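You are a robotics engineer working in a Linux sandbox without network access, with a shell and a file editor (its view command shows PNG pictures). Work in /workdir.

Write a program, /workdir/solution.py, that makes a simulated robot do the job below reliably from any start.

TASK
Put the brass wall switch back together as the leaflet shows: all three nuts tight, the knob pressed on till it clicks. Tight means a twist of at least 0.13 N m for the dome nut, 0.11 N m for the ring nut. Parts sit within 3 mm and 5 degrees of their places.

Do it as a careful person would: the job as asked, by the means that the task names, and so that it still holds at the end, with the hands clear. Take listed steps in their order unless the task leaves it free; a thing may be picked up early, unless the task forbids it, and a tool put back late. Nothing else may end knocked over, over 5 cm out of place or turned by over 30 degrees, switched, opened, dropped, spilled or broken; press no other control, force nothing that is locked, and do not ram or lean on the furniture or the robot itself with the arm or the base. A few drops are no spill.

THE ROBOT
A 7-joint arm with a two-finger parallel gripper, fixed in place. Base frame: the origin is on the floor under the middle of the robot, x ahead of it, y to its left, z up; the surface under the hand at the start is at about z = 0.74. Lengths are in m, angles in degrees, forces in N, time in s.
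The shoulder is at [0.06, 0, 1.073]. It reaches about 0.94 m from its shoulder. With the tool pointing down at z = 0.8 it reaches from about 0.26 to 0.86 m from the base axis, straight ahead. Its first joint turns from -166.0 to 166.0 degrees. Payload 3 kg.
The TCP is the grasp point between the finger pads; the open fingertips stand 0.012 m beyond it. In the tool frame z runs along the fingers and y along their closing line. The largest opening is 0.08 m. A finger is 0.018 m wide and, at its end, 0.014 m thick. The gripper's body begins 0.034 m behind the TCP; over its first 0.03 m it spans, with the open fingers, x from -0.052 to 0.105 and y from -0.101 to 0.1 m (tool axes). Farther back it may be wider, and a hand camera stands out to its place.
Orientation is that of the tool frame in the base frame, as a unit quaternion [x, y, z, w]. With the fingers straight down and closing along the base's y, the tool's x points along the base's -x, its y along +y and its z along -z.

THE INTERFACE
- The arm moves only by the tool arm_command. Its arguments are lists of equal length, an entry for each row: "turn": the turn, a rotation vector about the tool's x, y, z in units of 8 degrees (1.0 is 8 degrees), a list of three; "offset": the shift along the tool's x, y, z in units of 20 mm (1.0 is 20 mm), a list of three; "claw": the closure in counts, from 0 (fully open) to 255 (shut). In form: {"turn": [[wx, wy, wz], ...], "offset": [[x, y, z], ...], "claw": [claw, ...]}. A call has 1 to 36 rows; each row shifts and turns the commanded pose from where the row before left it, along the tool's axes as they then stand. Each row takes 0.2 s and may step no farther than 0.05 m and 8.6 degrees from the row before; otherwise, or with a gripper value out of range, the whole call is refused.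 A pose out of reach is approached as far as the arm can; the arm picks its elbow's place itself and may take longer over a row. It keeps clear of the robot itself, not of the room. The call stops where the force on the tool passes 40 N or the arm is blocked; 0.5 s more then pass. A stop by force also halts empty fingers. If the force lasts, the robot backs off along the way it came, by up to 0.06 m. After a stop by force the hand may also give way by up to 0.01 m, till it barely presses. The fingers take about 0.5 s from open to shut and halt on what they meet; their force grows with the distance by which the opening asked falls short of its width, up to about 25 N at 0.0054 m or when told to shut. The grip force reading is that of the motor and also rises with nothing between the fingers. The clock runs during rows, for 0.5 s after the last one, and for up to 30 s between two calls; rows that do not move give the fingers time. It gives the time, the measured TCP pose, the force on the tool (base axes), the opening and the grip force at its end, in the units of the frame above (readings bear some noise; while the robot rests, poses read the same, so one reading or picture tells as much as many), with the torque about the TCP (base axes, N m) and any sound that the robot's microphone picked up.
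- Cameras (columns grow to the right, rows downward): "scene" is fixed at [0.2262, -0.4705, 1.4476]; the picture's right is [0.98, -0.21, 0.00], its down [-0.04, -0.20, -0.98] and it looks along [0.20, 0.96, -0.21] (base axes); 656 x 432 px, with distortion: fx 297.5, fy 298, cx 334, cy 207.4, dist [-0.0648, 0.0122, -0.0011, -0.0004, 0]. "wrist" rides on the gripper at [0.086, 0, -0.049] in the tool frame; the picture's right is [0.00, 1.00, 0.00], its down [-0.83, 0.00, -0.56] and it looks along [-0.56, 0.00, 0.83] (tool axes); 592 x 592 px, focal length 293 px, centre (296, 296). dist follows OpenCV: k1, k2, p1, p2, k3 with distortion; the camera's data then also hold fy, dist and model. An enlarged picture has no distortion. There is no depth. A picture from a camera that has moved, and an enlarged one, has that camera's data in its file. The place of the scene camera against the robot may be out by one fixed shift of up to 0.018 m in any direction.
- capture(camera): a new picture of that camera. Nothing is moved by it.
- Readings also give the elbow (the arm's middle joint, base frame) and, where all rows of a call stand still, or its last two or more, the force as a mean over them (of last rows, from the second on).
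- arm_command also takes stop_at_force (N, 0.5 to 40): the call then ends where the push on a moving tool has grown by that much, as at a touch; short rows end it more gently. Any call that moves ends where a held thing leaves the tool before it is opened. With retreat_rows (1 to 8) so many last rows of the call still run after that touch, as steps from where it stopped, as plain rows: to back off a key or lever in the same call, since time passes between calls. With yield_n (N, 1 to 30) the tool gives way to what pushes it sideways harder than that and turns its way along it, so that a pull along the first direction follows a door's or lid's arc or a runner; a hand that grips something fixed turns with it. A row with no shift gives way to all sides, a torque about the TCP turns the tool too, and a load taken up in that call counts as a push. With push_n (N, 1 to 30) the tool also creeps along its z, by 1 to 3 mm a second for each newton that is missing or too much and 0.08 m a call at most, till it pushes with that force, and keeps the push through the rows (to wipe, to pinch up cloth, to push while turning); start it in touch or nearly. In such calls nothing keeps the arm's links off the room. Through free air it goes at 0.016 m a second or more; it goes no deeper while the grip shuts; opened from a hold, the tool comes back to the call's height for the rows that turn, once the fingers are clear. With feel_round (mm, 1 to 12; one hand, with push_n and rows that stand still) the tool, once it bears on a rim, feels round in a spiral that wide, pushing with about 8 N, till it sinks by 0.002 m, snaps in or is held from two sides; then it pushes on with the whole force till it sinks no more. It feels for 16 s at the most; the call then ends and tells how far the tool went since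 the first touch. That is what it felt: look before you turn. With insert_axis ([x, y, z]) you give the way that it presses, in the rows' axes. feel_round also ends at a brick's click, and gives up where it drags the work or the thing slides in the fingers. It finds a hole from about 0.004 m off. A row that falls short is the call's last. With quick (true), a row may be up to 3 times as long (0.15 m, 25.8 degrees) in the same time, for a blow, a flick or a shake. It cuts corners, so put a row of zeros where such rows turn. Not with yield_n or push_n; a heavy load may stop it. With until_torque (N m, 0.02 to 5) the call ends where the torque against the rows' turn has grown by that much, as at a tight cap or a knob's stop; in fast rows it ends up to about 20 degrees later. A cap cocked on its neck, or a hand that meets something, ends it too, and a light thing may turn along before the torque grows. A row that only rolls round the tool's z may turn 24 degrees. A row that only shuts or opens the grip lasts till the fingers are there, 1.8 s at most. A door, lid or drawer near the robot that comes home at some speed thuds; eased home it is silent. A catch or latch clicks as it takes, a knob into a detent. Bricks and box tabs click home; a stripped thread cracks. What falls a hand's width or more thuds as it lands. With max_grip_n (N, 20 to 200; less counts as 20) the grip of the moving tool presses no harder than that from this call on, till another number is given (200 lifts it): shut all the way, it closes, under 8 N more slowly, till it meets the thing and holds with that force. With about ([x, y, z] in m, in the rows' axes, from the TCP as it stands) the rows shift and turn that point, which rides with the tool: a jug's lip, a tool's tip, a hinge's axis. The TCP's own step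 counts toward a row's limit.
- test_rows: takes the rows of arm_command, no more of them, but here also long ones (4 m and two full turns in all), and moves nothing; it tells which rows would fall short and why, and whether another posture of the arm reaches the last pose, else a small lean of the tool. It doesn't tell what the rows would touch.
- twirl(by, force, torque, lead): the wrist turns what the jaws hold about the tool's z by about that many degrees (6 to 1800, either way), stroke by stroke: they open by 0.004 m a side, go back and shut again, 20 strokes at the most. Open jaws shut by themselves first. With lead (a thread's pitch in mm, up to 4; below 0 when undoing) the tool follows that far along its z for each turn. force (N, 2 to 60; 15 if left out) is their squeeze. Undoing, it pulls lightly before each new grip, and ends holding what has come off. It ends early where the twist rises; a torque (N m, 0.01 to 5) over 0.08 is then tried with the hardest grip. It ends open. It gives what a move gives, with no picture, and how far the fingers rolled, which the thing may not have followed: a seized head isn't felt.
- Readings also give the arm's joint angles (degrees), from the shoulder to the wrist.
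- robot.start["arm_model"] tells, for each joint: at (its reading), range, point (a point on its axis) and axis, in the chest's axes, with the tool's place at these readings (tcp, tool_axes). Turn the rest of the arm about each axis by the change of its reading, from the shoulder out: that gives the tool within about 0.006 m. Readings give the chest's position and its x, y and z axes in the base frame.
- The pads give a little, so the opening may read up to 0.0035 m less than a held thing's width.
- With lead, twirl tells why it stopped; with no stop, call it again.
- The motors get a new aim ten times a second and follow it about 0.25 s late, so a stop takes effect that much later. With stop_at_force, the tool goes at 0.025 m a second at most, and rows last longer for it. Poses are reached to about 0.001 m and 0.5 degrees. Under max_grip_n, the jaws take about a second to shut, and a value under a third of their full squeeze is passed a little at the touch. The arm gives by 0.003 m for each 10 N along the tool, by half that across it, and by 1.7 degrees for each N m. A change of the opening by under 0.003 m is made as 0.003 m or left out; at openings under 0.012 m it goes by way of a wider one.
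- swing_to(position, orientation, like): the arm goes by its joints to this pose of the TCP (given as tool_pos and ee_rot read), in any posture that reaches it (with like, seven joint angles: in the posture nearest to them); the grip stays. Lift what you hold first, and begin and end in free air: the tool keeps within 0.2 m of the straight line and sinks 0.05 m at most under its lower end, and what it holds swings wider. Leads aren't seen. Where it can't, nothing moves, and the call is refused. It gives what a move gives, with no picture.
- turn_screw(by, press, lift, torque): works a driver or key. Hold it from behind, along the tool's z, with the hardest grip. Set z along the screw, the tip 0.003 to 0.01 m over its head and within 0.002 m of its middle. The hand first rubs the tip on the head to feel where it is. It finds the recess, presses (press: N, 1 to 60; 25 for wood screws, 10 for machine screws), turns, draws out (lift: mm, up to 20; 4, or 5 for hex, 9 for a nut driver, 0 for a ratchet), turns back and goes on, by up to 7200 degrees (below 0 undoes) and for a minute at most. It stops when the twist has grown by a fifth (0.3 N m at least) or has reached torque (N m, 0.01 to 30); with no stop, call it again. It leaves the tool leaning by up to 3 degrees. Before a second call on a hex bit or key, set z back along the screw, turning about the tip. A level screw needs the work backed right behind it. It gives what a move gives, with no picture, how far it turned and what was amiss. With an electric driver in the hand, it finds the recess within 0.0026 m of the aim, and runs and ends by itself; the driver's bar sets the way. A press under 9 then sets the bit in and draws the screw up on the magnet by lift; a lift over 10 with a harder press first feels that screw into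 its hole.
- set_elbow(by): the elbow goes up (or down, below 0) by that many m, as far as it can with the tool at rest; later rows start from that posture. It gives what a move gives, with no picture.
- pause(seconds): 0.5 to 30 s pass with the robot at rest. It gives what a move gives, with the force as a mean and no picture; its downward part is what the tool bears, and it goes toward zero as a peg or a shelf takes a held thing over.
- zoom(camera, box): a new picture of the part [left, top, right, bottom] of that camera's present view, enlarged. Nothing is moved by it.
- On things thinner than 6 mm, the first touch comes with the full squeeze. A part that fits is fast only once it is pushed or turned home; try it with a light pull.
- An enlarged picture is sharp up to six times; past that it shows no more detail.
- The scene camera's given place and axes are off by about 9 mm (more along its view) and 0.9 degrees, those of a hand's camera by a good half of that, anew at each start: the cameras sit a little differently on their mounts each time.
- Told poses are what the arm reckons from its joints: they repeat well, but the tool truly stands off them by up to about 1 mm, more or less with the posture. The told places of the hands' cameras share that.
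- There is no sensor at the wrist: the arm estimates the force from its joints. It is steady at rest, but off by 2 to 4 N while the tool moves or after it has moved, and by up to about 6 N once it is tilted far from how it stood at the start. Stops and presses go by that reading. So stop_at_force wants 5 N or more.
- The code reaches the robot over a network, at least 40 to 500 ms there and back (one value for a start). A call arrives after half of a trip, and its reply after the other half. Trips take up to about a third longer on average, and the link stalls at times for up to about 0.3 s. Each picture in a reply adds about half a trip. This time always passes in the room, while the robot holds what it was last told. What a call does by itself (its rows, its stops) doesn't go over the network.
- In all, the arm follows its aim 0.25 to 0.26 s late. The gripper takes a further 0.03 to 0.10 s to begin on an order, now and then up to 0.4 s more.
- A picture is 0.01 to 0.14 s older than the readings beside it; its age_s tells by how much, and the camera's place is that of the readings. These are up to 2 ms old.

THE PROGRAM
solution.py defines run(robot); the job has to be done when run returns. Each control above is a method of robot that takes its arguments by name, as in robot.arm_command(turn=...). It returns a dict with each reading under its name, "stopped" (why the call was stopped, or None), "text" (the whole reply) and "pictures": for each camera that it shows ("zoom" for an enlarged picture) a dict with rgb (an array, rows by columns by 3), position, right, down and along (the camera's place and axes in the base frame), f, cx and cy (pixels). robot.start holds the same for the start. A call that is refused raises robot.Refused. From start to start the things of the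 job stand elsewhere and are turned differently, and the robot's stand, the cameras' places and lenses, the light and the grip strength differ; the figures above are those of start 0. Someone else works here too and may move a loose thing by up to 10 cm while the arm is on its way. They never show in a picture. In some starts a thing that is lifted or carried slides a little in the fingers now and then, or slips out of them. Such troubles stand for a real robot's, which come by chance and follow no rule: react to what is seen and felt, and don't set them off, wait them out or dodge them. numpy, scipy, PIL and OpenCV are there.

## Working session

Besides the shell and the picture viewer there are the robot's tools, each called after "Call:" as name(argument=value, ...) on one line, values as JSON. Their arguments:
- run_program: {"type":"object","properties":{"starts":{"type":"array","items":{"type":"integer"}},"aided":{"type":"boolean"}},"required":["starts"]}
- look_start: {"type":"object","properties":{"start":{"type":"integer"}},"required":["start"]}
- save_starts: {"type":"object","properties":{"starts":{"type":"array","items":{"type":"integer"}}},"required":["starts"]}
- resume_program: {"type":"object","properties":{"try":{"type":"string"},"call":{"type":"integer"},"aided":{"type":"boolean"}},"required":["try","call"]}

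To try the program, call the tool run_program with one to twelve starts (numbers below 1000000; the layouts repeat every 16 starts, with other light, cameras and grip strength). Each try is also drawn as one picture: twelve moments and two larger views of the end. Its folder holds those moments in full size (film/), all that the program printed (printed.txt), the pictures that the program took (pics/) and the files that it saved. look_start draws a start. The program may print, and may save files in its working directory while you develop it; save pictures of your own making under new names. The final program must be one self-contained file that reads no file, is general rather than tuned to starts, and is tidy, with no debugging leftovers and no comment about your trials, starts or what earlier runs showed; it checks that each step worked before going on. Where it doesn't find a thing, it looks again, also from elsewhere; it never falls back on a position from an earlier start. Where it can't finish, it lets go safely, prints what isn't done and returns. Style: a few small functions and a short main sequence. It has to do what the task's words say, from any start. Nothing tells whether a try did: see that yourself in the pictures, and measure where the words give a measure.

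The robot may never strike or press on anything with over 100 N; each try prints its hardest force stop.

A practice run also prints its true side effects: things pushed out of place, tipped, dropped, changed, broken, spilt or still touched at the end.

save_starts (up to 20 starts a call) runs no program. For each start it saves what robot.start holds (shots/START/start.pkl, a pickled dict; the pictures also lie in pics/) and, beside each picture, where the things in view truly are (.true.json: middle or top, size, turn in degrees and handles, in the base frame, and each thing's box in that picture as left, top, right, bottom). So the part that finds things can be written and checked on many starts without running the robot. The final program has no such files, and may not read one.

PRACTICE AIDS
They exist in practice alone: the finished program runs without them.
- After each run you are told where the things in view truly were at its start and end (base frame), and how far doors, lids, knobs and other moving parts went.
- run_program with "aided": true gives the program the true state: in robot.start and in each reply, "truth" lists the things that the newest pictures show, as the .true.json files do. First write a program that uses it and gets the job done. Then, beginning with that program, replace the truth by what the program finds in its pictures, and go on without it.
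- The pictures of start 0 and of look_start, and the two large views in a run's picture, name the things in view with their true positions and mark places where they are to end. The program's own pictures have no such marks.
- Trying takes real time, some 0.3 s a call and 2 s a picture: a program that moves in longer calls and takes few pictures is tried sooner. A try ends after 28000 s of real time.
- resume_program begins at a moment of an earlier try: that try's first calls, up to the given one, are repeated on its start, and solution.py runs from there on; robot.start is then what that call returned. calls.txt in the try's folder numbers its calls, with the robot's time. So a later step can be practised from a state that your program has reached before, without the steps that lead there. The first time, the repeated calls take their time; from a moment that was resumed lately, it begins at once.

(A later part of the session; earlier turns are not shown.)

```bash
cd /workdir && sed -n 480,960p solution.py
```

```text
        return self.heights[self.tree.query(points[:, :2], 40, distance_upper_bound=radius)[1]].max(1)


def lay(shape, lie):
    """The pose of a shape that lies in this way, with its middle over the origin."""
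    points = apply(turn(*lie), shape.points)
    return shift(*-(points.min(0) + points.max(0))[:2] / 2, -points[:, 2].min()) @ turn(*lie)


def rough_poses(kind, place, span, views, ground):
    """For each way that a part can lie, the best match within a span of a place."""
    shape, cell = SHAPES[kind], (2.5 if kind in STRIPS else 1.2) * MM
    moves = shifts(span, cell)
    moves[:, 2] = ground.under(moves + place[:3, 3], 4 * MM) - place[2, 3]
    for lie in [(0, 0)] + LIES.get(kind, []):
        angles = [0] if kind in ROUND and lie[1] != 90 else range(0, 360, 3 if kind in STRIPS else 10)
        poses = [shift(*place[:3, 3]) @ turn(z=angle) @ lay(shape, lie) for angle in angles]
        yield match(shape, poses, moves, views, cell)


def prop_up(shape, pose, views):
    """The best match of a part that may lean on something."""
    size = np.ptp(shape.points, axis=0).max()
    middle, cell = shift(z=shape.points[:, 2].max() / 2), MM + size / 120
    angles = np.arange(-30, 31, 3 if size < 0.1 else 1.5)
    for plane in 2 * (turn(x=90), turn(y=90), turn()):
        pose = sweep(shape, pose, views, 4 * MM + size / 7, angles, cell, pose @ middle @ plane)
    return pose


def appraise(kind, pose, views, ground):
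    """Fits a part freely; gives its pose and how well the views bear it out: less if it would be mostly hidden or
    hang in the air, and not at all in the place of another thing."""
    pose, share = settle(SHAPES[kind], pose, views, (3, 3, 3, 8, 8, 0.01 if kind in ROUND else 8), 2 * MM)
    part = Thing(kind, pose)
    if norm(ground.middles - part.middle, axis=1).min() < 7 * MM:
        return pose, 0.0
    points = part.points
    shown = 1 - np.mean([hidden(points, view.camera[:3, 3], view.blockers) for view in views])
    gap = (points[:, 2] - ground.under(points)).min() / MM
    return pose, share * min(shown / 0.6, 1) - 0.1 * np.clip(gap - 1.5, 0, 3)


# ---- The arm and the hand ----

DOWN = turn(y=180)
SHOULDER = np.array([0.06, 0.0, 1.073])
TABLE = 0.74
HIGH = TABLE + 0.35
FULL_STRETCH = 0.712
FLANGE, CRANK = 0.207, 0.088  # The wrist joint stands this far behind the TCP and off the tool's axis.
ROLL_RANGE = (-105, 195)
OPEN = 0.08
TIPS = 12 * MM


class Setback(Exception):
    """Something went wrong that another attempt may put right."""


def azimuth(pose):
    return np.degrees(np.arctan2(*(pose[:3, 3] - SHOULDER)[1::-1]))


def yaw(tool):
    """Where the hand camera looks, counted on the turn that the wrist can make."""
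    middle = azimuth(tool) + np.mean(ROLL_RANGE)
    return middle + wrap(heading(tool @ turn(z=90)) - 90 - middle)


def tool_at(place, roll):
    """The tool pointing down at a place, its camera looking that many degrees left of straight out."""
    return shift(*place[:3, 3]) @ turn(z=azimuth(place) + roll) @ DOWN


def raised(tool, z):
    return shift(z=z - tool[2, 3]) @ tool


def wrist(tool):
    """Where the arm's wrist joint stands for a pose of the tool."""
    toward = apply(inv(tool), SHOULDER) * (1, 1, 0)
    return apply(tool, (0, 0, -FLANGE) + CRANK * toward / norm(toward))


def slack(tool):
    """How far a pose is from the ends of the arm's reach and from laying the forearm on the table; below zero it
    can't be taken."""
    if not ROLL_RANGE[0] <= yaw(tool) - azimuth(tool) <= ROLL_RANGE[1]:
        return -1.0
    stretch, folded = norm(wrist(tool) - SHOULDER), 0.33 + 0.08 * norm(tool[:2, 2])
    forearm = tool[2, 3] - FLANGE * tool[2, 2] - CRANK * turn(z=azimuth(tool))[:3, 0] @ tool[:3, 2] - 0.075
    return min(FULL_STRETCH - stretch, stretch - folded, forearm - TABLE)


def within_reach(tool, margin):
    """A pose drawn toward the shoulder as far as the arm's length asks."""
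    excess = max(norm(wrist(tool) - SHOULDER) + margin - FULL_STRETCH, 0)
    return shift(*turn(z=azimuth(tool))[:3, 0] * -excess) @ tool


def path(start, goal, stride):
    """Poses along a straight line, turning the way that the wrist allows and drawn in where a turn needs more reach."""
    roll, way = yaw(goal) - yaw(start), (goal - start)[:3, 3]
    lean = step_between(turn(z=roll) @ start, goal)[3:]
    poses, attitude = [start], shift(*-start[:3, 3]) @ start
    for share in np.linspace(0, 1, int(max(norm(way) / stride, (norm(lean) + abs(roll)) / 8)) + 2)[1:-1]:
        pose = shift(*start[:3, 3] + way * share) @ turn(z=roll * share) @ attitude @ turn(*lean * share)
        poses.append(within_reach(pose, min(share, 1 - share) * abs(roll) * 0.3 * MM))
    return poses + [goal]


def fingers(opening):
    """The corners of the fingers' tips and shanks, in the tool frame."""
    tip, shank = ((0, 12), (14.5, 12), (14.5, -8), (0, -8)), ((7, -8), (16, -4), (27, -22), (27, -34), (17, -34))
    return [np.array([(x * MM, side * (opening / 2 + y * MM), z * MM) for x in (-half, half) for y, z in outline])
            for half, outline in ((9.5, tip), (11, shank)) for side in (-1, 1)]


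class Hand:
    """The gripper and its camera. The load is the part that it holds, with its pose in the tool frame."""

    def __init__(self, robot):
        self.robot, self.reply, self.load, self.heard = robot, robot.start, None, ""
        self.aim, self.asked, self.correction = self.pose, self.opening, np.eye(4)
        self.mount = inv(self.pose) @ View(robot.start["pictures"]["wrist"], self.correction).told

    @property
    def pose(self):
        return shift(*self.reply["tool_pos"]) @ turn(*Rotation.from_quat(self.reply["ee_rot"]).as_rotvec(degrees=True))

    @property
    def opening(self):
        return self.reply["grip_width"]

    def rows(self, steps, openings=None, **guard):
        """Runs steps (see nudge), each with an opening if these are given; tells whether all of them ran."""
        steps, openings = np.array(steps, float), openings or [self.asked] * len(steps)
        self.asked, claw = openings[-1], [round(255 * (1 - min(width / OPEN, 1))) for width in openings]
        self.reply = self.robot.arm_command(offset=(steps[:, :3] / 20).tolist(), turn=(steps[:, 3:] / 8).tolist(),
                                            claw=claw, **guard)
        self.heard += str(self.reply.get("heard", ""))
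        if self.load and self.opening < 4 * MM:
            self.aim, self.load = self.pose, None
            raise Setback("a part slipped out of the fingers")
        return not self.reply["stopped"]

    def move(self, goal, stride=0.03, **guard):
        """Goes straight to a pose; tells whether it got there."""
        poses = path(self.aim, goal, stride) + [goal]
        steps = [step_between(*pair) for pair in zip(poses, poses[1:])]
        free = all(self.rows(steps[first:first + 36], **guard) for first in range(0, len(steps), 36))
        miss = step_between(goal, self.pose)
        arrived = free and norm(miss[:3]) < 5 and norm(miss[3:]) < 3
        trust = 0 if guard else 0.3 if norm(miss[:3]) < 2 else 1
        self.aim = goal @ nudge(trust * miss) if arrived else self.pose
        return arrived

    def grip(self, opening):
        """Brings the fingers to an opening; tries once more if a stop halts them."""
        self.load = None
        if not self.rows([np.zeros(6)], [opening]):
            self.rows([np.zeros(6)], [opening])

    def unwind(self):
        """Swings the arm back to its first posture if the shoulder has turned away from the work."""
        start = self.robot.start
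        if abs(self.reply["joint angles"][0] - azimuth(self.pose)) > 60:
            self.move(raised(self.pose, HIGH))
            self.reply = self.robot.swing_to(position=[*start["tool_pos"][:2], HIGH], orientation=start["ee_rot"],
                                             like=start["joint angles"])
            self.aim = self.pose

    def twirl(self, angle, pitch, torque):
        """Turns a nut by one stroke with the hardest grip; tells whether the twist rose to the torque."""
        self.reply = self.robot.twirl(by=angle, force=60, torque=torque, lead=pitch / MM)
        self.aim, self.asked = self.pose, self.opening
        return "rose to the torque" in str(self.reply["stopped"])

    def look(self, points=None, blockers=()):
        """A view of the points, enlarged to fit them, or else of what lies before the fingers."""
        whole = self.robot.start["pictures"]["wrist"]
        size = len(whole["rgb"])
        half, middle = size / 3, np.array([size / 2, size / 3])
        if points is not None:
            local = apply(inv(self.pose @ self.mount @ self.correction), points)
            pixels = size / 2 + whole["f"] * local[:, :2] / local[:, 2:].clip(1e-3)
            half = np.clip(np.ptp(pixels, axis=0).max() / 2 + 10, size / 12 + 1, size / 2)
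            middle = np.clip((pixels.min(0) + pixels.max(0)) / 2, half, size - half)
        reply = self.robot.zoom(camera="wrist", box=np.r_[middle - half, middle + half].round().astype(int).tolist())
        own = [half_spaces(apply(self.pose, corners)) for corners in fingers(self.opening)]
        return View(reply["pictures"]["zoom"], self.correction, own + list(blockers))


# ---- Grasps ----

# The gripper's body, its camera and the wrist with a margin, as blocks in the tool frame (low and high corner).
BODY = MM * np.array([[(-26, -104, -60), (26, 104, -31)], [(-35, -107, -165), (35, 107, -57)],
                      [(-57, -25, -88), (-23, 25, -40)], [(66, -21, -92), (110, 21, -43)],
                      [(23, -13, -108), (80, 13, -65)], [(-50, -50, -300), (50, 50, -110)]])


def hand_blocks(opening, load=None):
    """The body, the fingers at an opening and the load, as blocks in the tool frame."""
    half = opening / 2 / MM
    blocks = [MM * np.sort([(-x, side * half, top), (x, side * (half + thickness), bottom)], 0)
              for x, thickness, top, bottom in ((9.5, 14.3, -9, 12), (11, 27, -34, -6)) for side in (-1, 1)]
    return np.array([*BODY, *blocks] + ([[load.points.min(0), load.points.max(0)]] if load else []))


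def lowest(tool, blocks):
    return tool[2, 3] + (blocks * tool[2, :3]).min(1).sum(1).min()


def clearance(tool, blocks, points):
    """How far the blocks and the wrist stay from the points, at a pose of the tool."""
    local = apply(inv(tool), points[norm(points[:, :2] - tool[:2, 3], axis=1) < 0.2])[:, None]
    gap = np.maximum(blocks[:, 0] - local, local - blocks[:, 1]).max(2).min(initial=1)
    return min(gap, norm(points - wrist(tool), axis=1).min() - 0.075)


@dataclass
class Grasp:
    """A way to hold a part: the tool's pose in the part's frame, the width held, the opening to come with, whether
    the part can be fitted from it, what speaks against it, and by how much the width may turn out otherwise."""
    tool: np.ndarray
    width: float
    opening: float
    direct: bool
    cost: float
    leeway: float = 2.5 * MM


def pinch(frame, lean):
    """The tool over a frame, closing along its y and leaning, with the low corner of the fingertips at its height."""
    tool = DOWN @ turn(y=lean)
    low = np.array([-np.sign(lean) * 9 * MM, 0, TIPS])
    return frame @ shift(-tool[0, :3] @ (low * (0.4, 0, 0.8)), 0, -tool[2, :3] @ low) @ tool


def holds(kind):
    """Each hold of a standing part: where along it (mm), the closing line's turn from its y, the width held, the
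    spare opening and the height of the fingertips (mm), and whether the part can be fitted from this hold."""
    if kind in STRIPS:
        bar, width, tips = (0, 8, 1.7) if kind == "grid" else (-31, 13.6, 2.5)
        return ([(x, angle, 58, 10, tips, True) for x in (0, -15, 15, -30, 30) for angle in (0, 180)]
                + [(bar, angle, width, 16.5 - width, 2, False) for angle in (90, 270)])
    if kind in ROUND:
        width, tips = {"dome": (17.7, 4), "ring": (17.5, 2.5), "knob": (26.8, 6)}[kind]
        return [(0, angle, width, spare, tips, True) for angle in range(0, 360, 15) for spare in (8, 4.5)]
    return [(0, angle, 42 if angle % 180 == 0 else 27, 8, 21.5, angle % 180 == 0) for angle in range(0, 360, 90)]


def standing_grasps(part):
    for x, angle, width, spare, tips, direct in holds(part.kind):
        for lean in range(-40, 49, 8):
            yield Grasp(pinch(shift(x * MM, 0, tips * MM) @ turn(z=angle), lean), width * MM, (width + spare) * MM,
                        direct and not lean, abs(lean) / 10 + abs(x) / 10 + max(8 - spare, 0) / 1.5)


def lying_grasps(part):
    """Grasps of a part that has fallen over. The best lean so that it can be set down most nearly upright."""
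    height = part.shape.points[:, 2].max()
    waist = shift(z={"dome": 4.5, "ring": 4, "knob": 9}.get(part.kind, 24) * MM)
    spin = np.degrees(np.arctan2(part.pose[2, 1], part.pose[2, 0])) * (part.kind in ROUND)
    lines = [(waist @ turn(z=spin + angle), width * MM, spare) for _, angle, width, spare, *_ in holds(part.kind)]
    lines += [(shift(z=height / 2) @ turn(x=angle), height, 8) for angle in (90, -90) if part.kind != "dimmer"]
    for frame, width, spare in lines:
        up = (part.pose @ frame)[2]
        for lean in range(-32, 53, 4) if abs(up[1]) < 0.35 else ():
            tool = pinch(frame @ turn(y=np.degrees(np.arctan2(up[0], up[2]))) @ shift(z=-6 * MM), lean)
            left = min(tilt(DOWN @ turn(y=back) @ inv(tool)) for back in range(-24, 45, 4))
            yield Grasp(tool, width, width + spare * MM, False, left / 4 + 10 * abs(up[1]) + (8 - spare) / 1.5)


def rough_grasps(part):
    """The last resort, to get a part out of a tight place: across it at any angle, so that it may shift in the grip."""
    for angle, aside, higher in product(range(0, 360, 15), (0, -0.15, 0.15), (0, 0.25)):
        points = apply(turn(z=-angle), part.points)
        low, (length, width, height) = points.min(0), np.ptp(points, axis=0)
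        tips = low[2] + max(height / 2 - 8 * MM, 2 * MM) + higher * height
        frame = turn(z=angle) @ shift(points[:, 0].mean() + aside * length, low[1] + width / 2, tips)
        for lean in range(-40, 49, 3) if width < 0.07 else ():
            yield Grasp(inv(part.pose) @ pinch(frame, lean), width, width + 6 * MM, False,
                        25 + abs(lean) / 10 + width / MM / 5 + 20 * (abs(aside) + higher), width - 6 * MM)


def best_of(grasps, part, points, table):
    """The grasp that has most room and reach to spare, and its merit; one to fit the part from comes first."""
    best = None, -np.inf
    for grasp in grasps:
        tool, blocks = part.pose @ grasp.tool, hand_blocks(grasp.opening)
        most = 8 + min(slack(tool) / MM, 30) / 6 - grasp.cost + 6 * grasp.direct
        if slack(tool) > 0 and most > best[1] and lowest(tool, blocks) > table + 0.8 * MM:
            room = min(clearance(tool, blocks, points), lowest(tool, BODY) - table + 2 * MM) / MM
            merit = most - 2.2 * max(5 - room, 0) - 0.3 * max(10 - room, 0)
            if room > 0.8 and merit > best[1]:
                best = grasp, merit
    return best


def best_grasp(part, things, table):
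    """The best grasp of a part among other things, and its merit; a rough one only if there is no other."""
    points = points_of(thing for thing in things if thing is not part)
    lies = tilt(part.pose) > 35 and part.kind not in STRIPS
    grasp, merit = best_of(lying_grasps(part) if lies else standing_grasps(part), part, points, table)
    return (grasp, merit) if grasp else best_of(rough_grasps(part), part, points, table)


# ---- Finding the box ----

RIM = 43 * MM


class Bench:
    """What is known of the table: the box and the leaflet, the parts on their seats by step, and the loose parts."""

    def __init__(self, box):
        self.box, self.table = box, box[2, 3]
        self.standing, self.seated, self.loose = [Thing("box", box)], {}, []
        self.handled, self.done = set(), []

    @property
    def fixed(self):
        return self.standing + list(self.seated.values())

    def others(self, part=None):
        return [thing for thing in self.fixed + self.loose if thing is not part]

    def finished(self):
        return [Thing(step.kind, step.seat(self.box)) for step in STEPS]

    def stands(self, part):
        return tilt(part.pose) < 4 and abs(part.pose[2, 3] - self.table) < 3 * MM

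    def merit(self, part, things):
        return best_grasp(part, things, self.table)[1]


def sight_box(view, guess):
    """The box's pose as one view has it, with a camera that may be out of place; None if it isn't there."""
    shape, angles = SHAPES["box"], (-3, -1.5, 0, 1.5, 3)
    guesses = [sweep(shape, shift(z=rise * MM) @ guess, [view], 0.03, angles, 2 * MM) for rise in range(-18, 19, 9)]
    pose, share = max((settle(shape, pose, [view], (10, 10, 15, 1, 1, 5), 4 * MM) for pose in guesses), key=score)
    return pose if share > 0.6 and view.contains(view.project(apply(pose, shape.points))).mean() > 0.8 else None


def outward(bearing):
    """A frame at the table's height under the shoulder, with its x along a bearing."""
    return shift(*SHOULDER[:2], TABLE) @ turn(z=bearing)


def spot_box(view, bearing, spread):
    """The pose near a bearing at which a view most shows a white case on a dark blue base, and how much it does."""
    area = lattice(np.arange(0.45, 0.9, 0.006), np.arange(-spread, spread, 0.006), 0)
    places = apply(outward(bearing), area.reshape(-1, 3))
    case = np.linspace((-0.07, 0, 0.036), (0.07, 0, 0.036), 9)
    base, around = (np.vstack([np.linspace(*side, 5, endpoint=False) for side in sides(rectangle(*size))])
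                    for size in ((202, 84, 13), (270, 150, 0)))
    best = None, -1.0
    for angle in range(0, 180, 9):
        pixels = [view.project(places[:, None] + apply(turn(z=angle), points)) for points in (case, base, around)]
        white, blue, table = (np.log(view.sample(spots)) for spots in pixels)
        colour = alike(blue - np.median(table, 1, keepdims=True), BOX_TINT).mean(1)
        contrast = 2 * (np.median(white, 1) - np.median(blue, 1)).mean(1).clip(0, 0.5)
        likeness = colour * contrast * view.contains(pixels[1]).mean(1)
        best = max(best, (shift(*places[likeness.argmax()]) @ turn(z=angle), likeness.max()), key=score)
    return best


def find_box(hand):
    """Seeks the box in the scene camera's picture and looks at the likeliest places from close by. Its frame has y
    away from the robot."""
    scene = View(hand.robot.capture(camera="scene")["pictures"]["scene"], np.eye(4))
    first = azimuth(shift(*hand.robot.start["tool_pos"]))
    guesses = [spot_box(scene, first + aside, 0.13) for aside in range(-80, 81, 20)]
    for guess, _ in sorted(guesses, key=score, reverse=True):
        for bearing in np.linspace(azimuth(hand.aim), azimuth(guess), 3)[1:]:
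            hand.move(tool_at(outward(bearing) @ shift(0.56, 0, HIGH - TABLE), 0))
        view = hand.look()
        guess, likeness = spot_box(view, azimuth(guess), 0.25)
        box = sight_box(view, pin_down("box", guess, [view])[0]) if likeness > 0.3 else None
        if box is not None:
            return upright(box, TABLE) @ turn(z=180 * (wrap(azimuth(box) - heading(box)) < 0))
    raise Setback("the box wasn't found")


def box_views(hand, box, stations):
    for *place, roll in stations:
        hand.move(tool_at(box @ shift(*place), roll))
        yield hand.look(Thing("box", box).crate(15))


def feel_table(hand, box):
    """The table's height, by light touches of both fingers on the box's rim. A stop may come early, never late, so
    the lower of two counts."""
    rim, heights = box @ shift(z=RIM + TIPS) @ DOWN, []
    hand.grip(0.041)
    hand.move(shift(z=0.07) @ rim)
    for _ in range(2):
        hand.move(shift(z=0.012) @ rim)
        if not hand.move(shift(z=-0.012) @ rim, MM, stop_at_force=7):
            heights.append(hand.pose[2, 3] - RIM - TIPS)
    hand.move(shift(z=0.07) @ rim)
    if len(heights) < 2 or abs(min(heights) - box[2, 3]) > 0.009:
        raise Setback("the box's rim wasn't felt")
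    return min(heights)


def calibrate(hand):
    """Finds the box, and from views all round it how the camera sits on the hand."""
    hand.grip(OPEN)
    box = find_box(hand)
    stations = [(-0.17, -0.04, 0.28, -90), (0, -0.06, 0.28, 0), (0.17, -0.04, 0.28, 90), (0, 0, 0.28, 180)]
    views = list(box_views(hand, box, stations))
    seen = [sight_box(view, box) for view in views]
    if any(pose is None for pose in seen):
        raise Setback("the box wasn't seen from all sides")
    box = shift(*np.mean(seen, 0)[:2, 3], TABLE) @ turn(z=heading(np.mean(seen, 0)))
    hand.correction = shift(*np.mean([(box - pose)[:3, 3] @ view.told[:3, :3] for view, pose in zip(views, seen)], 0))
    views += box_views(hand, box, [(0, 0, 0.13, roll) for roll in (180, 90, 0, -90)])
    box = upright(box, feel_table(hand, box))
    for view in views:
        view.correction = hand.correction
    for some in (views[:4], views):
        box = fit(SHAPES["box"], box, some, (5, 5, 0.001, 0.001, 0.001, 5), (10, 7, 5, 3, 3), [10, 10, 10, 1, 1, 1])
        for view in views:
            hand.correction = view.correction = some[0].correction
    if np.mean([support(SHAPES["box"], box, view) for view in views]) < 0.6:
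        raise Setback("the views of the box disagree")
    return Bench(box)


# ---- Finding the parts ----

HEADROOM = 58 * MM
TABLE_AREA = (-0.46, 0.46, -0.235, 0.16)
# Where the table is looked at from: x and y in the box's frame, and the tool's roll.
STATIONS = [(-0.25, -0.06, -90), (0, -0.09, 0), (-0.25, -0.06, 90), (0, 0, 180), (0.25, -0.06, 90), (0.25, -0.06, -90)]


def travel(hand, bench, goal):
    """Goes up, over and down to a pose, no higher than it takes to keep clear, and gently with a load."""
    points, blocks = points_of(bench.others()), hand_blocks(hand.opening, hand.load)
    for height in bench.table + np.arange(0.07, 0.31, 0.01):
        start, end = (raised(pose, max(pose[2, 3], height)) for pose in (hand.aim, goal))
        if all(lowest(pose, blocks) > bench.table + HEADROOM and clearance(pose, blocks, points) > 5 * MM
               for pose in path(start, end, 0.02)):
            break
    for pose in (start, end, goal):
        if norm(step_between(hand.aim, pose)) > 1 and not hand.move(pose, 0.015 if hand.load else 0.03):
            raise Setback("the arm didn't get where it was sent")


def views_from(hand, bench, tools, points=None):
    hand.grip(OPEN)
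    for tool in tools:
        travel(hand, bench, within_reach(tool, 0.015))
        yield hand.look(points)


def examine(hand, bench, kind, place, span):
    """Looks from three sides for a part that may lie in any way within a span of a place. Gives its pose and how
    well the views bear it out."""
    shape, ground = SHAPES[kind], Ground(bench.others(), bench.table)
    width = 2 * span / MM + np.ptp(shape.points, axis=0).max() / MM + 30
    tools = [tool_at(place @ shift(0, -0.02, 0.17), roll) for roll in (-75, 45, 165)]
    views = list(views_from(hand, bench, tools, apply(place, np.vstack([circle(width, 0), circle(width, 60)]))))
    poses = list(rough_poses(kind, place, span, views, ground))
    poses += [prop_up(shape, pose, views) for pose in poses]
    seats = [step.rest(bench.box) for step in STEPS if step.kind == kind and step not in bench.seated]
    poses += [seat for seat in seats if norm((seat - place)[:2, 3]) < span]
    for view in views:
        view.blockers += solids_of(bench.others())
    pose, share = max((appraise(kind, pose, views, ground) for pose in poses), key=score)
    return upright(pose, bench.table) if bench.stands(Thing(kind, pose)) else pose, share


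def find_fallen(hand, bench, kind, spots):
    """The pose of a part that may have fallen, or None. It is sought where its colour shows, then on the box."""
    extra = 0.02 * (kind in STRIPS)
```

```bash
cd /workdir && sed -n 960,1414p solution.py
```

```text
    extra = 0.02 * (kind in STRIPS)
    places = [(spot, 0.02 + extra, 0.15) for spot, likeness in spots if likeness > 0.15]
    best = None, 0.5
    for place, span, credit in places + [(bench.box @ shift(x), 0.056, 0) for x in (0, -0.07, 0.07)]:
        pose, share = examine(hand, bench, kind, place, span)
        best = max(best, (pose, share + credit * (share > 0.45)), key=score)
        if best[1] > 0.7:
            break
    return best[0]


def find_standing(kind, spots, views):
    """The pose of a part that stands at one of the spots, or None."""
    pose, share, colour = None, 0, 0
    for spot, likeness in spots:
        if likeness > max(share * colour * 1.2, 0.2):
            other, more = pin_down(kind, spot, views)
            if more * likeness > share * colour:
                pose, share, colour = other, more, likeness
    return pose if share > (0.75 if kind in STRIPS else 0.4) else None


def find_leaflet(views, box):
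    pose, share = pin_down("leaflet", box @ shift(y=0.135), views, np.arange(-4, 4.1, 0.8))
    if share < 0.4:
        raise Setback("the leaflet wasn't found")
    return Thing("leaflet", pose)


def survey(hand, bench):
    """Looks over the table for the leaflet and the parts that are still wanted, the largest first. Those that aren't
    seen standing, and small ones of a kind that the hand has touched, are then sought from close by."""
    views = list(views_from(hand, bench, [tool_at(bench.box @ shift(x, y, 0.29), roll) for x, y, roll in STATIONS]))
    bench.loose, taken = [], [bench.standing[0].crate(3)]
    for view in views:
        view.blockers += bench.standing[0].solids[:2] + [part.solids[0] for part in bench.seated.values()]
    bench.standing[1:] = [find_leaflet(views, bench.box)]
    taken.append(bench.standing[1].points)
    for view in views:
        view.blockers += bench.standing[1].solids
    wanted = sorted((step.kind for step in STEPS if step not in bench.seated), key=list(COLOURS).index)
    for closely in (False, True):
        for kind in [kind for kind in wanted if closely or kind in STRIPS or kind not in bench.handled]:
            spots = colour_spots(kind, views, bench.box, TABLE_AREA, 6, taken)
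            pose = find_fallen(hand, bench, kind, spots) if closely else find_standing(kind, spots, views)
            if pose is not None:
                wanted.remove(kind)
                bench.loose.append(Thing(kind, pose))
                taken.append(bench.loose[-1].crate(2))
                for view in views:
                    view.blockers.append(half_spaces(taken[-1]))


# ---- Picking up and setting down ----

HOVER = 0.135
LANE = -0.09  # The line along the box, on the side of the robot, near which parts are put down.


def check_place(hand, bench, part):
    """Looks closely at a standing part and brings its pose up to date."""
    view = hand.look(part.crate(22), solids_of(bench.fixed))
    pose, share = pin_down(part.kind, part.pose, [view])
    if share < 0.45:
        raise Setback(f"the {part.kind} isn't where it was seen")
    part.pose = pose


def sight_load(held, tool, view):
    """The pose of a held part. One view hardly tells its distance, so the likeliest causes are tried first: it sits
    as it was taken, it has slid down or aside between the pads, it lies there in any other way."""
    along_pads = abs(tool[:3, 1] @ held.pose[:3, :3]) < 0.7
    freedom = np.where(along_pads, (1, 1, 0.3), 0.3).tolist() + np.where(along_pads, 0.3, 1).tolist()
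    pose, share = settle(held.shape, held.pose, [view], freedom, MM)
    if share < 0.8:
        moves = MM * np.vstack([np.outer(np.arange(1.2, 9, 0.4), (0, 0, -1)),
                                np.outer(np.arange(-1.6, 1.7, 0.4), tool[:3, 0])])
        angles = range(-8, 9) if held.kind in STRIPS else [0]
        swings = [tool @ turn(y=angle) @ inv(tool) @ held.pose for angle in angles]
        slid, more = settle(held.shape, match(held.shape, swings, moves, [view], 0.5 * MM), [view], freedom, MM)
        pose, share = (slid, more) if more > share + 0.05 else (pose, share)
    if share < 0.55:
        askew = sweep(held.shape, held.pose, [view], 0.008, np.arange(-20, 21, 2), 0.5 * MM, tool @ turn(x=90))
        askew, more = settle(held.shape, askew, [view], np.multiply(freedom, 3), MM)
        pose, share = (askew, more) if more > share + 0.25 else (pose, share)
    return pose


def check_load(hand, bench):
    """Looks at the held part and brings its pose up to date."""
    held = Thing(hand.load.kind, hand.pose @ hand.load.pose)
    hand.load.pose = inv(hand.pose) @ sight_load(held, hand.pose, hand.look(held.crate(8), solids_of(bench.fixed)))


def go_over(hand, bench, part):
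    """Brings the hand over a part, turned for its best grasp; gives that grasp."""
    grasp, _ = best_grasp(part, bench.others(), bench.table)
    if grasp is None:
        raise Setback(f"there is no way to grasp the {part.kind}")
    travel(hand, bench, raised(part.pose @ grasp.tool, part.points[:, 2].min() + HOVER))
    return grasp


def descend(hand, goal, stride):
    """Goes down to a pose and stops at a touch; tries once more, since the force reading wavers."""
    return any(hand.move(goal, stride, stop_at_force=8) for _ in range(2))


def leave_edge(hand, bench):
    """Carries the load low, away from the table's front edge, as far as the way is free."""
    points, blocks = points_of(bench.others()), hand_blocks(hand.opening, hand.load)
    depths = np.arange(0.02, LANE - (inv(bench.box) @ hand.aim)[1, 3], 0.008)

    def free_way(slant):
        poses = (shift(*bench.box[:3, :3] @ (slant * depth, depth, 0)) @ hand.aim for depth in depths)
        return list(takewhile(lambda pose: clearance(pose, blocks, points) > 4 * MM and slack(pose) > 0.01, poses))

    way = max(map(free_way, (0, -0.5, 0.5, -1, 1)), key=len)
    if way:
        hand.move(way[-1], 0.015)


def pick_up(hand, bench, part):
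    """Takes a loose part; tells whether it can be fitted from this grasp."""
    bench.handled.add(part.kind)
    grasp = go_over(hand, bench, part)
    if bench.stands(part):
        hand.grip(OPEN)
        check_place(hand, bench, part)
        grasp = go_over(hand, bench, part)
    tool = part.pose @ grasp.tool
    hand.grip(grasp.opening)
    hand.move(raised(tool, hand.aim[2, 3] - 0.03))
    if descend(hand, shift(z=0.022) @ tool, 0.005):
        descend(hand, tool, 0.002)
    if hand.pose[2, 3] > tool[2, 3] + 2 * MM:
        raise Setback(f"the hand met something on its way to the {part.kind}")
    hand.grip(0)
    if abs(hand.opening - grasp.width + 0.7 * MM) > grasp.leeway:
        raise Setback(f"the fingers closed on {hand.opening / MM:.0f} mm instead of the {part.kind}")
    bench.loose.remove(part)
    hand.load = Thing(part.kind, inv(grasp.tool))
    hand.load.pose[[0, 2], 3] = (inv(hand.pose) @ part.pose)[[0, 2], 3]
    if not hand.move(shift(z=0.022) @ hand.aim, 0.004, stop_at_force=15):
        hand.grip(grasp.opening)
        raise Setback(f"the {part.kind} doesn't come free")
    leave_edge(hand, bench)
    return grasp.direct


def landing(hand, lean):
    """The pose of the leaning tool over a top at which the load comes down on it, or else the fingertips nearly do."""
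    tool = DOWN @ turn(y=lean)
    points = apply(tool, hand.load.points)
    top = min(points[:, 2].min(), lowest(tool, hand_blocks(hand.opening + 0.007)[len(BODY):]) - MM)
    return shift(*-(points.min(0) + points.max(0))[:2] / 2, -top) @ tool


def righting_lean(hand):
    """The lean of the tool that lands the load as nearly upright as the hand's body allows."""
    axis = hand.load.pose[:3, 2]
    wanted = np.degrees(np.arctan2(axis[0], -axis[2])) if abs(axis[1]) < 0.7 else 0
    return next((lean for lean in np.linspace(wanted, 0, 90) if lowest(landing(hand, lean), BODY) > 0), 0)


def free_place(hand, bench, down):
    """A place before the box where the load can be landed and then be taken as it has to be fitted."""
    things, here = bench.others() + bench.finished(), inv(bench.box) @ hand.pose
    points, blocks = points_of(things), hand_blocks(hand.opening + 0.01, hand.load)
    spots = lattice(np.arange(-0.32, 0.33, 0.02), np.arange(-0.17, -0.04, 0.02), 0).reshape(-1, 3)
    spots = apply(bench.box, sorted(spots, key=lambda spot: abs(spot[0] - here[0, 3]) + 2 * abs(spot[1] - LANE)))
    for room, merit in ((20 * MM, 17), (10 * MM, 15), (4 * MM, 10)):
        for spot in spots:
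            for angle in sorted(range(-150, 181, 30), key=abs):
                place = shift(*spot) @ turn(z=yaw(hand.pose) + angle)
                part = Thing(hand.load.kind, upright(place @ down @ hand.load.pose, bench.table))
                if (slack(place @ down) > 0.02 and apply(inv(bench.box), part.points)[:, 1].min() > -0.215
                        and clearance(place @ down, blocks, points) > room and bench.merit(part, things) > merit):
                    return place
    raise Setback("there is no free place on the table")


def let_go(hand, bench):
    """Opens a little and draws straight up."""
    hand.grip(min(hand.opening + (3.5 if hand.opening < 0.015 else 7) * MM, OPEN))
    hand.move(raised(hand.aim, max(hand.aim[2, 3], bench.table + HOVER)), 0.01)


def set_down(hand, bench):
    """Puts the load on a free place. One that couldn't be turned quite upright is let fall into its balance and
    looked at."""
    lean, kind = righting_lean(hand), hand.load.kind
    place = free_place(hand, bench, landing(hand, lean))
    travel(hand, bench, shift(z=0.045) @ place @ landing(hand, lean))
    check_load(hand, bench)
    goal = place @ landing(hand, lean)
    part = Thing(kind, goal @ hand.load.pose)
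    if descend(hand, shift(z=0.005) @ goal, 0.004):
        hand.move(shift(z=-MM) @ goal, 0.0012, stop_at_force=6)
    let_go(hand, bench)
    if not bench.stands(part):
        part.pose, share = examine(hand, bench, kind, shift(*place[:3, 3]) @ turn(z=heading(bench.box)), 0.02)
        if share < 0.55:
            raise Setback(f"the {kind} isn't where it was put")
    bench.loose.append(Thing(kind, upright(part.pose, bench.table)) if bench.stands(part) else part)


def take(hand, bench, part):
    """Picks up a part, or else the neighbour that is in its way; tells whether the part can now be fitted."""
    def gain(other):
        return bench.merit(other, bench.others()) > -np.inf, bench.merit(part, bench.others(other))

    first = part
    if bench.merit(part, bench.others()) < min(bench.merit(part, bench.fixed) - 4, 3):
        first = max((other for other in bench.loose if other is not part), key=gain)
    return pick_up(hand, bench, first) and first is part


def hemmed_in(bench, part):
    """Whether the assembly will leave too little room for the hand by the time that a part is wanted."""
    later = bench.fixed + bench.finished()[:[step.kind for step in STEPS].index(part.kind)]
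    return bench.merit(part, later) < min(bench.merit(part, bench.others()) - 1, 6)


def clear_the_way(hand, bench):
    """Stands fallen parts up on free places, and moves there those that would be hemmed in."""
    for _ in range(10):
        part = next((part for part in bench.loose if not bench.stands(part) or hemmed_in(bench, part)), None)
        if part is None:
            return
        take(hand, bench, part)
        set_down(hand, bench)
    raise Setback(f"the {part.kind} couldn't be stood on a free place")


def fetch(hand, bench, kind):
    """Takes a part of this kind so that it can be fitted; one that stands awkwardly is first moved."""
    for _ in range(4):
        parts = [part for part in bench.loose if part.kind == kind]
        if not parts:
            raise Setback(f"no {kind} was found")
        if take(hand, bench, max(parts, key=lambda part: bench.merit(part, bench.others()))):
            return
        set_down(hand, bench)
    raise Setback(f"the {kind} couldn't be taken upright")


# ---- Fitting, tightening and pressing ----

OVER = 88 * MM
FULL_TURN = (186, -94)
SHORT_STROKE = 50
NUT_OPENING = 23.5 * MM


def holding_at(hand, seat):
    """The tool's pose that has the load on its seat, turned as suits the wrist."""
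    kind = hand.load.kind
    angles = range(0, 360, 2) if kind in ROUND else [0] if kind == "plate" else [0, 180]
    tools = [seat @ turn(z=angle) @ inv(hand.load.pose) for angle in angles]
    return min(tools, key=lambda tool: abs(yaw(tool) - azimuth(tool) - (FULL_TURN[0] if kind in PITCH else 90)))


def line_up(hand, bench, step):
    """Brings the load over its seat and looks at it and at its guide; gives the seat as it is seen from there."""
    seat, guide = step.rest(bench.box), next(thing for thing in bench.fixed if thing.kind == step.guide)
    travel(hand, bench, holding_at(hand, raised(seat, bench.table + OVER)))
    check_load(hand, bench)
    held = Thing(hand.load.kind, hand.pose @ hand.load.pose)
    view = hand.look(guide.crate(2), solids_of(thing for thing in bench.fixed + [held] if thing is not guide))
    pose, share = settle(guide.shape, guide.pose, [view], (1, 1, 0.2, 0.05, 0.05, 0.3), 1.2 * MM)
    pose = pose if share > 0.3 else guide.pose
    if step.guide in ("box", "grid"):
        flipped = abs(wrap(heading(pose) - heading(seat))) > 90
        return upright(pose @ turn(z=180 * flipped), seat[2, 3]) @ shift(step.x * MM)
    return upright(pose, seat[2, 3])


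def is_home(hand, seat):
    """Whether the load is down, or so nearly down that no edge can still hold it up."""
    return (hand.pose @ hand.load.pose)[2, 3] < seat[2, 3] + (1.3 if hand.load.kind in ROUND else 4) * MM


def bring_home(hand, bench, step):
    """Lowers the load onto its seat, and feels round where it bears on an edge."""
    for _ in range(4):
        seat = line_up(hand, bench, step)
        if apply(inv(hand.load.pose), (0, 0, TIPS))[2] < 0:
            raise Setback(f"the fingers reach below the {step.kind}")
        goal, hand.heard = holding_at(hand, seat), ""
        hand.move(raised(goal, hand.aim[2, 3]))
        hand.move(shift(z=bench.table + (step.entry + 4) * MM - seat[2, 3]) @ goal, 0.003, stop_at_force=8)
        hand.move(shift(z=-3 * MM) @ goal, 0.0012, stop_at_force=5 if step.kind in ROUND else 7)
        if not is_home(hand, seat):
            hand.rows([np.zeros(6)] * 10, push_n=8, feel_round=3)
            hand.aim = hand.pose
        if is_home(hand, seat):
            return
    raise Setback(f"the {step.kind} wouldn't go onto its seat")


def start_thread(hand):
    """Gives the held nut its first turn."""
    nut, angle = shift(*(hand.aim @ hand.load.pose)[:3, 3]), np.ptp(FULL_TURN)
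    sink = PITCH[hand.load.kind] * angle / 360 + 0.5 * MM
    tool = inv(nut) @ hand.aim
    poses = [nut @ shift(z=-sink * share) @ turn(z=-angle * share) @ tool for share in np.linspace(0, 1, 36)]
    hand.rows([step_between(*pair) for pair in zip(poses, poses[1:])])
    hand.aim = hand.pose


def put_on(hand, bench, step):
    fetch(hand, bench, step.kind)
    bring_home(hand, bench, step)
    if step.kind in PITCH:
        start_thread(hand)
    pose = hand.pose @ hand.load.pose
    bench.seated[step] = Thing(step.kind, upright(pose, max(pose[2, 3], step.seat(bench.box)[2, 3])))
    let_go(hand, bench)


def inspect(hand, bench, step, most):
    """Looks at a part on the box from two sides, brings its pose up to date and tells how high over its seat it
    stands. If it stands higher than it may, or aside, it counts as loose again."""
    part, seat, roll = bench.seated[step], step.seat(bench.box), yaw(hand.aim) - azimuth(hand.aim)
    views = [hand.look(part.crate(6 if part.kind in STRIPS else 20), solids_of(bench.others(part)))]
    hand.move(tool_at(hand.aim, roll + (90 if roll < 45 else -90)))
    views.append(hand.look(part.crate(6 if part.kind in STRIPS else 20), solids_of(bench.others(part))))
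    freedom = (1, 1, 2) + 3 * (0.01 if part.kind in ROUND else 2,)
    part.pose, share = settle(part.shape, part.pose, views, freedom, 2 * MM)
    off = (part.pose - seat)[:3, 3]
    if share < 0.33 or norm(off[:2]) > 3.5 * MM or off[2] > most or tilt(part.pose) > 4:
        del bench.seated[step]
        raise Setback(f"the {part.kind} isn't seen in its place")
    return off[2]


def strokes(hand, start, angle, count):
    """Turns a nut stroke by stroke, from a pose of the tool through an angle."""
    rows = int(np.ceil(angle / 23.5))
    forth, rest = [(0, 0, 0, 0, 0, angle / rows)] * rows, [np.zeros(6)]
    for pose in (raised(start, hand.aim[2, 3]), start):
        hand.move(pose)
    for number in range(count):
        back = list(-np.array(forth)) + rest if number else []
        if not hand.rows(back + rest + forth + 2 * rest, [NUT_OPENING] * len(back) + [0] * (rows + 2) + [NUT_OPENING]):
            raise Setback("the hand was stopped in turning a nut")
    hand.aim = start @ turn(z=angle)


def run_down(hand, bench, step):
    """Runs a nut nearly down by long strokes, with the fingertips over the switches."""
    nut, sink = bench.seated[step], PITCH[step.kind] * np.ptp(FULL_TURN) / 360
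    for _ in range(5):
        hand.move(raised(hand.aim, bench.table + 0.11))
        left = inspect(hand, bench, step, 0.012) - (2 if step.kind == "ring" else 0.6) * MM
        count = min(round(left / sink), 4)
        if count < 1:
            return
        tips = max(nut.pose[2, 3] + 1.5 * MM, bench.table + 0.0708)
        strokes(hand, tool_at(raised(nut.pose, tips + TIPS), FULL_TURN[0]), np.ptp(FULL_TURN), count)
        nut.pose = shift(z=-count * sink) @ nut.pose


def tighten(hand, bench, step):
    """Runs a nut down, turns it by short strokes between the switches till it holds the twist, and nips it up.
    Where the nut doesn't hold against the nip, the twist is tried once more."""
    nut, seat = bench.seated[step], step.seat(bench.box)
    travel(hand, bench, tool_at(raised(seat, bench.table + 0.11), FULL_TURN[1]))
    hand.grip(NUT_OPENING)
    run_down(hand, bench, step)
    roll = wrap(heading(bench.box) + 180 - azimuth(seat)) + SHORT_STROKE / 2
    start = tool_at(raised(nut.pose, seat[2, 3] + 2 * MM + TIPS), roll)
    hand.move(raised(start, hand.aim[2, 3]))

    def holds_against(times):
        hand.move(start, 0.01)
        return hand.twirl(SHORT_STROKE, PITCH[step.kind], times * TWIST[step.kind])

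    tight = any(holds_against(1.1) and (holds_against(1.5) or holds_against(1.1)) for _ in range(24))
    let_go(hand, bench)
    nut.pose = raised(nut.pose, seat[2, 3])
    inspect(hand, bench, step, 2.5 * MM)
    if not tight:
        raise Setback(f"the {step.kind} nut doesn't get tight")


def press_on(hand, bench, step):
    """Presses the knob's top with the shut fingers till it clicks."""
    knob = bench.seated[step]
    top = tool_at(raised(knob.pose, knob.points[:, 2].max() + TIPS), 90)
    travel(hand, bench, raised(top, bench.table + HOVER))
    hand.grip(0)
    hand.move(shift(z=0.01) @ top, 0.01)
    hand.move(shift(z=-0.004) @ top, 0.0012, stop_at_force=6)
    for force in (15, 23, 30):
        if "snap" not in hand.heard:
            hand.rows([np.zeros(6)] * 15, push_n=force)
    hand.aim, knob.pose = hand.pose, raised(knob.pose, step.seat(bench.box)[2, 3])
    hand.move(raised(top, bench.table + HOVER + 0.01), 0.005)
    hand.grip(OPEN)
    inspect(hand, bench, step, 2.5 * MM)
    if "snap" not in hand.heard:
        raise Setback("the knob didn't click")


# ---- The job ----

TRIES_PER_STEP = 9


def free_hand(hand, bench):
    """Puts down what is held, if need be right where the hand is, and draws up."""
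    hand.aim = hand.pose
    with suppress(Setback, hand.robot.Refused):
        if hand.load:
            set_down(hand, bench)
    with suppress(Setback):
        if hand.load:
            hand.move(raised(hand.aim, bench.table + TIPS), 0.003, stop_at_force=6)
    let_go(hand, bench)


def assemble(hand, bench):
    """Takes up the work where it stands."""
    survey(hand, bench)
    clear_the_way(hand, bench)
    for step in STEPS[len(bench.done):]:
        if step not in bench.seated:
            put_on(hand, bench, step)
        if step.kind in PITCH:
            tighten(hand, bench, step)
        elif step.kind == "knob":
            press_on(hand, bench, step)
        else:
            inspect(hand, bench, step, 2.5 * MM)
        bench.done.append(step)


def run(robot):
    hand, bench, setbacks = Hand(robot), None, Counter()
    while TRIES_PER_STEP not in setbacks.values():
        try:
            hand.unwind()
            bench = bench or calibrate(hand)
            assemble(hand, bench)
            break
        except (Setback, robot.Refused) as trouble:
            print("Setback:", trouble)
            setbacks[bench and len(bench.done)] += 1
            if bench:
                free_hand(hand, bench)
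    hand.move(raised(hand.aim, TABLE + 0.25))
    left = [step.kind for step in STEPS[len(bench.done) if bench else 0:]]
    print("Not done: " + ", ".join(left) if left else "The switch is together.")
```

```bash
cd /workdir && ls -t dev | head -5 && cat dev/t27.py && echo ------- && cat dev/t26.py && echo ------ && cat dev/layouts.py | head -60
```

```text
t27.py
t26.py
final.py
x12.py
t25.py
exec(open('/workdir/dev/t26.py').read().split("def job")[0])
def most_room(p,b):
    pts=points_of(b.fixed); best=(-99,None)
    for g in rough_grasps(p):
        tool=p.pose@g.tool
        if abs(wrap(heading(tool)-heading(b.box)-90,180))>50: continue
        blocks=hand_blocks(g.opening)
        if slack(tool)>0 and lowest(tool,blocks)>b.table+.0008:
            best=max(best,(round(clearance(tool,blocks,pts)/MM,1),g.note[1:]),key=score if 0 else lambda e:e[0])
    return best
for R in (.755,.80):
  for kind,n in (('knob',9),('dome',8),('ring',6)):
    b=scene(R,n)
    print(R,kind,[most_room(Thing(kind,b.box@shift(x,y)),b) for x,y in ((.062,.092),(0,.08),(-.04,.065))])
-------
exec(open('/workdir/dev/off.py').read())
VERBOSE[0]=False
from multiprocessing import Pool
def scene(R,n):
    box=turn(z=45)@shift(R,0,TABLE)@turn(z=-90)
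    b=Bench(box); b.standing.append(Thing('leaflet',box@shift(y=.143)))
    for s in STEPS[:n]: b.seated[s]=Thing(s.kind,s.seat(box))
    return b
def job(a):
    R,kind,n=a
    b=scene(R,n); rows=[]
    for y in (.125,.11,.095,.08,.065):
        r=''
        for x in np.arange(-.16,.161,.04):
            p=Thing(kind,b.box@shift(x,y)@turn(z=20))
            g,m=best_grasp(p,b.fixed,b.table)
            r+='.' if g is None else 'r' if g.note[0]=='rough' else 'D' if g.direct else 'o'
        rows.append(r)
    return rows
if __name__=='__main__':
  with Pool(8) as P:
    for kind,n in (('knob',0),('knob',9),('dome',0),('dome',8),('ring',0),('ring',6)):
        res=P.map(job,[(R,kind,n) for R in (.65,.70,.755,.80)])
        print(kind,n)
        for k in range(5): print('   '.join(r[k] for r in res))
------
import pickle,re
RAW={
0:"grid .227 .677 51;rocker .3 .531 118;rocker .308 .387 -137;dimmer .551 .47 -57;lamp .38 .591 115;plate .719 .221 36;dome .365 .44 0;dome .279 .448 0;ring .596 .348 0;knob .566 .188 0;leaflet .642 .591 -45",
1:"grid .33 .497 -133;rocker .422 .698 -70;rocker .476 .41 -60;dimmer .406 .316 -149;lamp .657 .251 23;plate .854 .21 26;dome .353 .356 0;dome .807 .324 0;ring .685 .348 0;knob .547 .325 0;leaflet .727 .6 -45",
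2:"grid .276 .772 152;rocker .277 .452 127;rocker .304 .517 -91;dimmer .369 .363 -129;lamp .482 .282 84;plate .665 .206 70;dome .599 .377 0;dome .564 .541 0;ring .656 .421 0;knob .425 .422 0;leaflet .605 .687 -45",
3:"grid .784 .164 48;rocker .7 .31 138;rocker .658 .062 -123;dimmer .569 .091 97;lamp .675 -.241 -153;plate .832 -.247 -87;dome .549 0 0;dome .631 -.17 0;ring .852 .024 0;knob .674 -.087 0;leaflet .989 -.04 -90",
4:"grid .397 .627 137;rocker .196 .535 -61;rocker .51 .159 9;dimmer .351 .35 -141;lamp .579 .465 70;plate .601 .178 138;dome .456 .19 0;dome .66 .277 0;ring .521 .3 0;knob .836 .161 0;leaflet .692 .565 -45",
5:"grid .449 .706 -59;rocker .375 .616 -22;rocker .382 .404 154;dimmer .614 .555 -43;lamp .48 .452 148;plate .841 .273 -15;dome .557 .62 0;dome .706 .374 0;ring .765 .385 0;knob .76 .451 0;leaflet .763 .635 -45",
6:"grid .397 .656 -75;rocker .197 .636 96;rocker .461 .375 111;dimmer .53 .565 137;lamp .41 .426 62;plate .715 .312 48;dome .626 .448 0;dome .71 .193 0;ring .342 .46 0;knob .592 .329 0;leaflet .692 .635 -45",
7:"grid .216 .585 -64;rocker .393 .462 49;rocker .476 .309 93;dimmer .464 .391 144;lamp .672 .416 36;plate .718 .237 -38;dome .577 .266 0;dome .403 .317 0;ring .467 .244 0;knob .55 .552 0;leaflet .638 .683 -44",
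8:"grid .4 .754 -84;rocker .313 .64 -8;rocker .39 .493 27;dimmer .465 .444 6;lamp .51 .598 -58;plate .758 .278 -101;dome .681 .519 0;dome .471 .368 0;ring .577 .352 0;knob .558 .277 0;leaflet .763 .636 -45",
9:"grid .395 .668 27;rocker .221 .666 124;rocker .41 .394 163;dimmer .267 .539 48;lamp .455 .589 9;plate .7 .143 -41;dome .562 .525 0;dome .543 .316 0;ring .411 .292 0;knob .785 .327 0;leaflet .727 .6 -45",
10:"grid .479 .631 -49;rocker .465 .458 -158;rocker .35 .461 86;dimmer .74 .425 9;lamp .416 .409 -144;plate .867 .192 137;dome .634 .274 0;dome .752 .274 0;ring .545 .392 0;knob .697 .233 0;leaflet .798 .6 -45",
11:"grid .411 .687 37;rocker .531 .684 -105;rocker .488 .529 -55;dimmer .636 .609 -151;lamp .244 .684 26;plate .84 .355 118;dome .45 .592 0;dome .754 .237 0;ring .564 .343 0;knob .451 .45 0;leaflet .763 .706 -45",
12:"grid .231 .68 37;rocker .341 .575 -63;rocker .294 .36 -161;dimmer .405 .387 112;lamp .562 .282 -60;plate .756 .284 174;dome .575 .103 0;dome .334 .482 0;ring .376 .46 0;knob .545 .15 0;leaflet .588 .621 -43",
13:"grid .264 .753 131;rocker .425 .599 106;rocker .465 .19 32;dimmer .168 .536 -179;lamp .394 .374 -24;plate .642 .231 134;dome .441 .348 0;dome .531 .122 0;ring .428 .249 0;knob .547 .376 0;leaflet .621 .627 -44",
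14:"grid .419 .706 142;rocker .264 .62 67;rocker .387 .548 44;dimmer .442 .473 104;lamp .613 .217 -40;plate .726 .33 122;dome .558 .361 0;dome .563 .28 0;ring .48 .41 0;knob .465 .334 0;leaflet .707 .678 -47",
15:"grid .317 .642 -18;rocker .412 .771 160;rocker .455 .414 180;dimmer .66 .526 141;lamp .596 .222 -14;plate .717 .345 62;dome .606 .407 0;dome .401 .517 0;ring .54 .294 0;knob .473 .495 0;leaflet .692 .706 -45"}
def layout(s,z=0.74):
    return [(w[0],shift(float(w[1]),float(w[2]),z)@turn(z=float(w[3]))) for w in (x.split() for x in RAW[s%16].split(';'))]
def load(s):
    d=pickle.load(open(f'/workdir/data/{s}.pkl','rb'))
    own=lambda q:[half_spaces(apply(q['tool'],c)) for c in fingers(0.08)]
    vs=[View(q,d['corr0'],own(q)) for q in d['cal']]
    B=fit(SHAPES['box'],upright(d['box0'],np.mean(d['touch'])-0.0014),vs,(5,5,1e-3,1e-3,1e-3,5),(8,5,3,3),[10,10,10,2,2,2])
    return B,[View(q,vs[0].correction,own(q)) for q in d['survey']],vs
np.set_printoptions(precision=2,suppress=True,linewidth=170)
```

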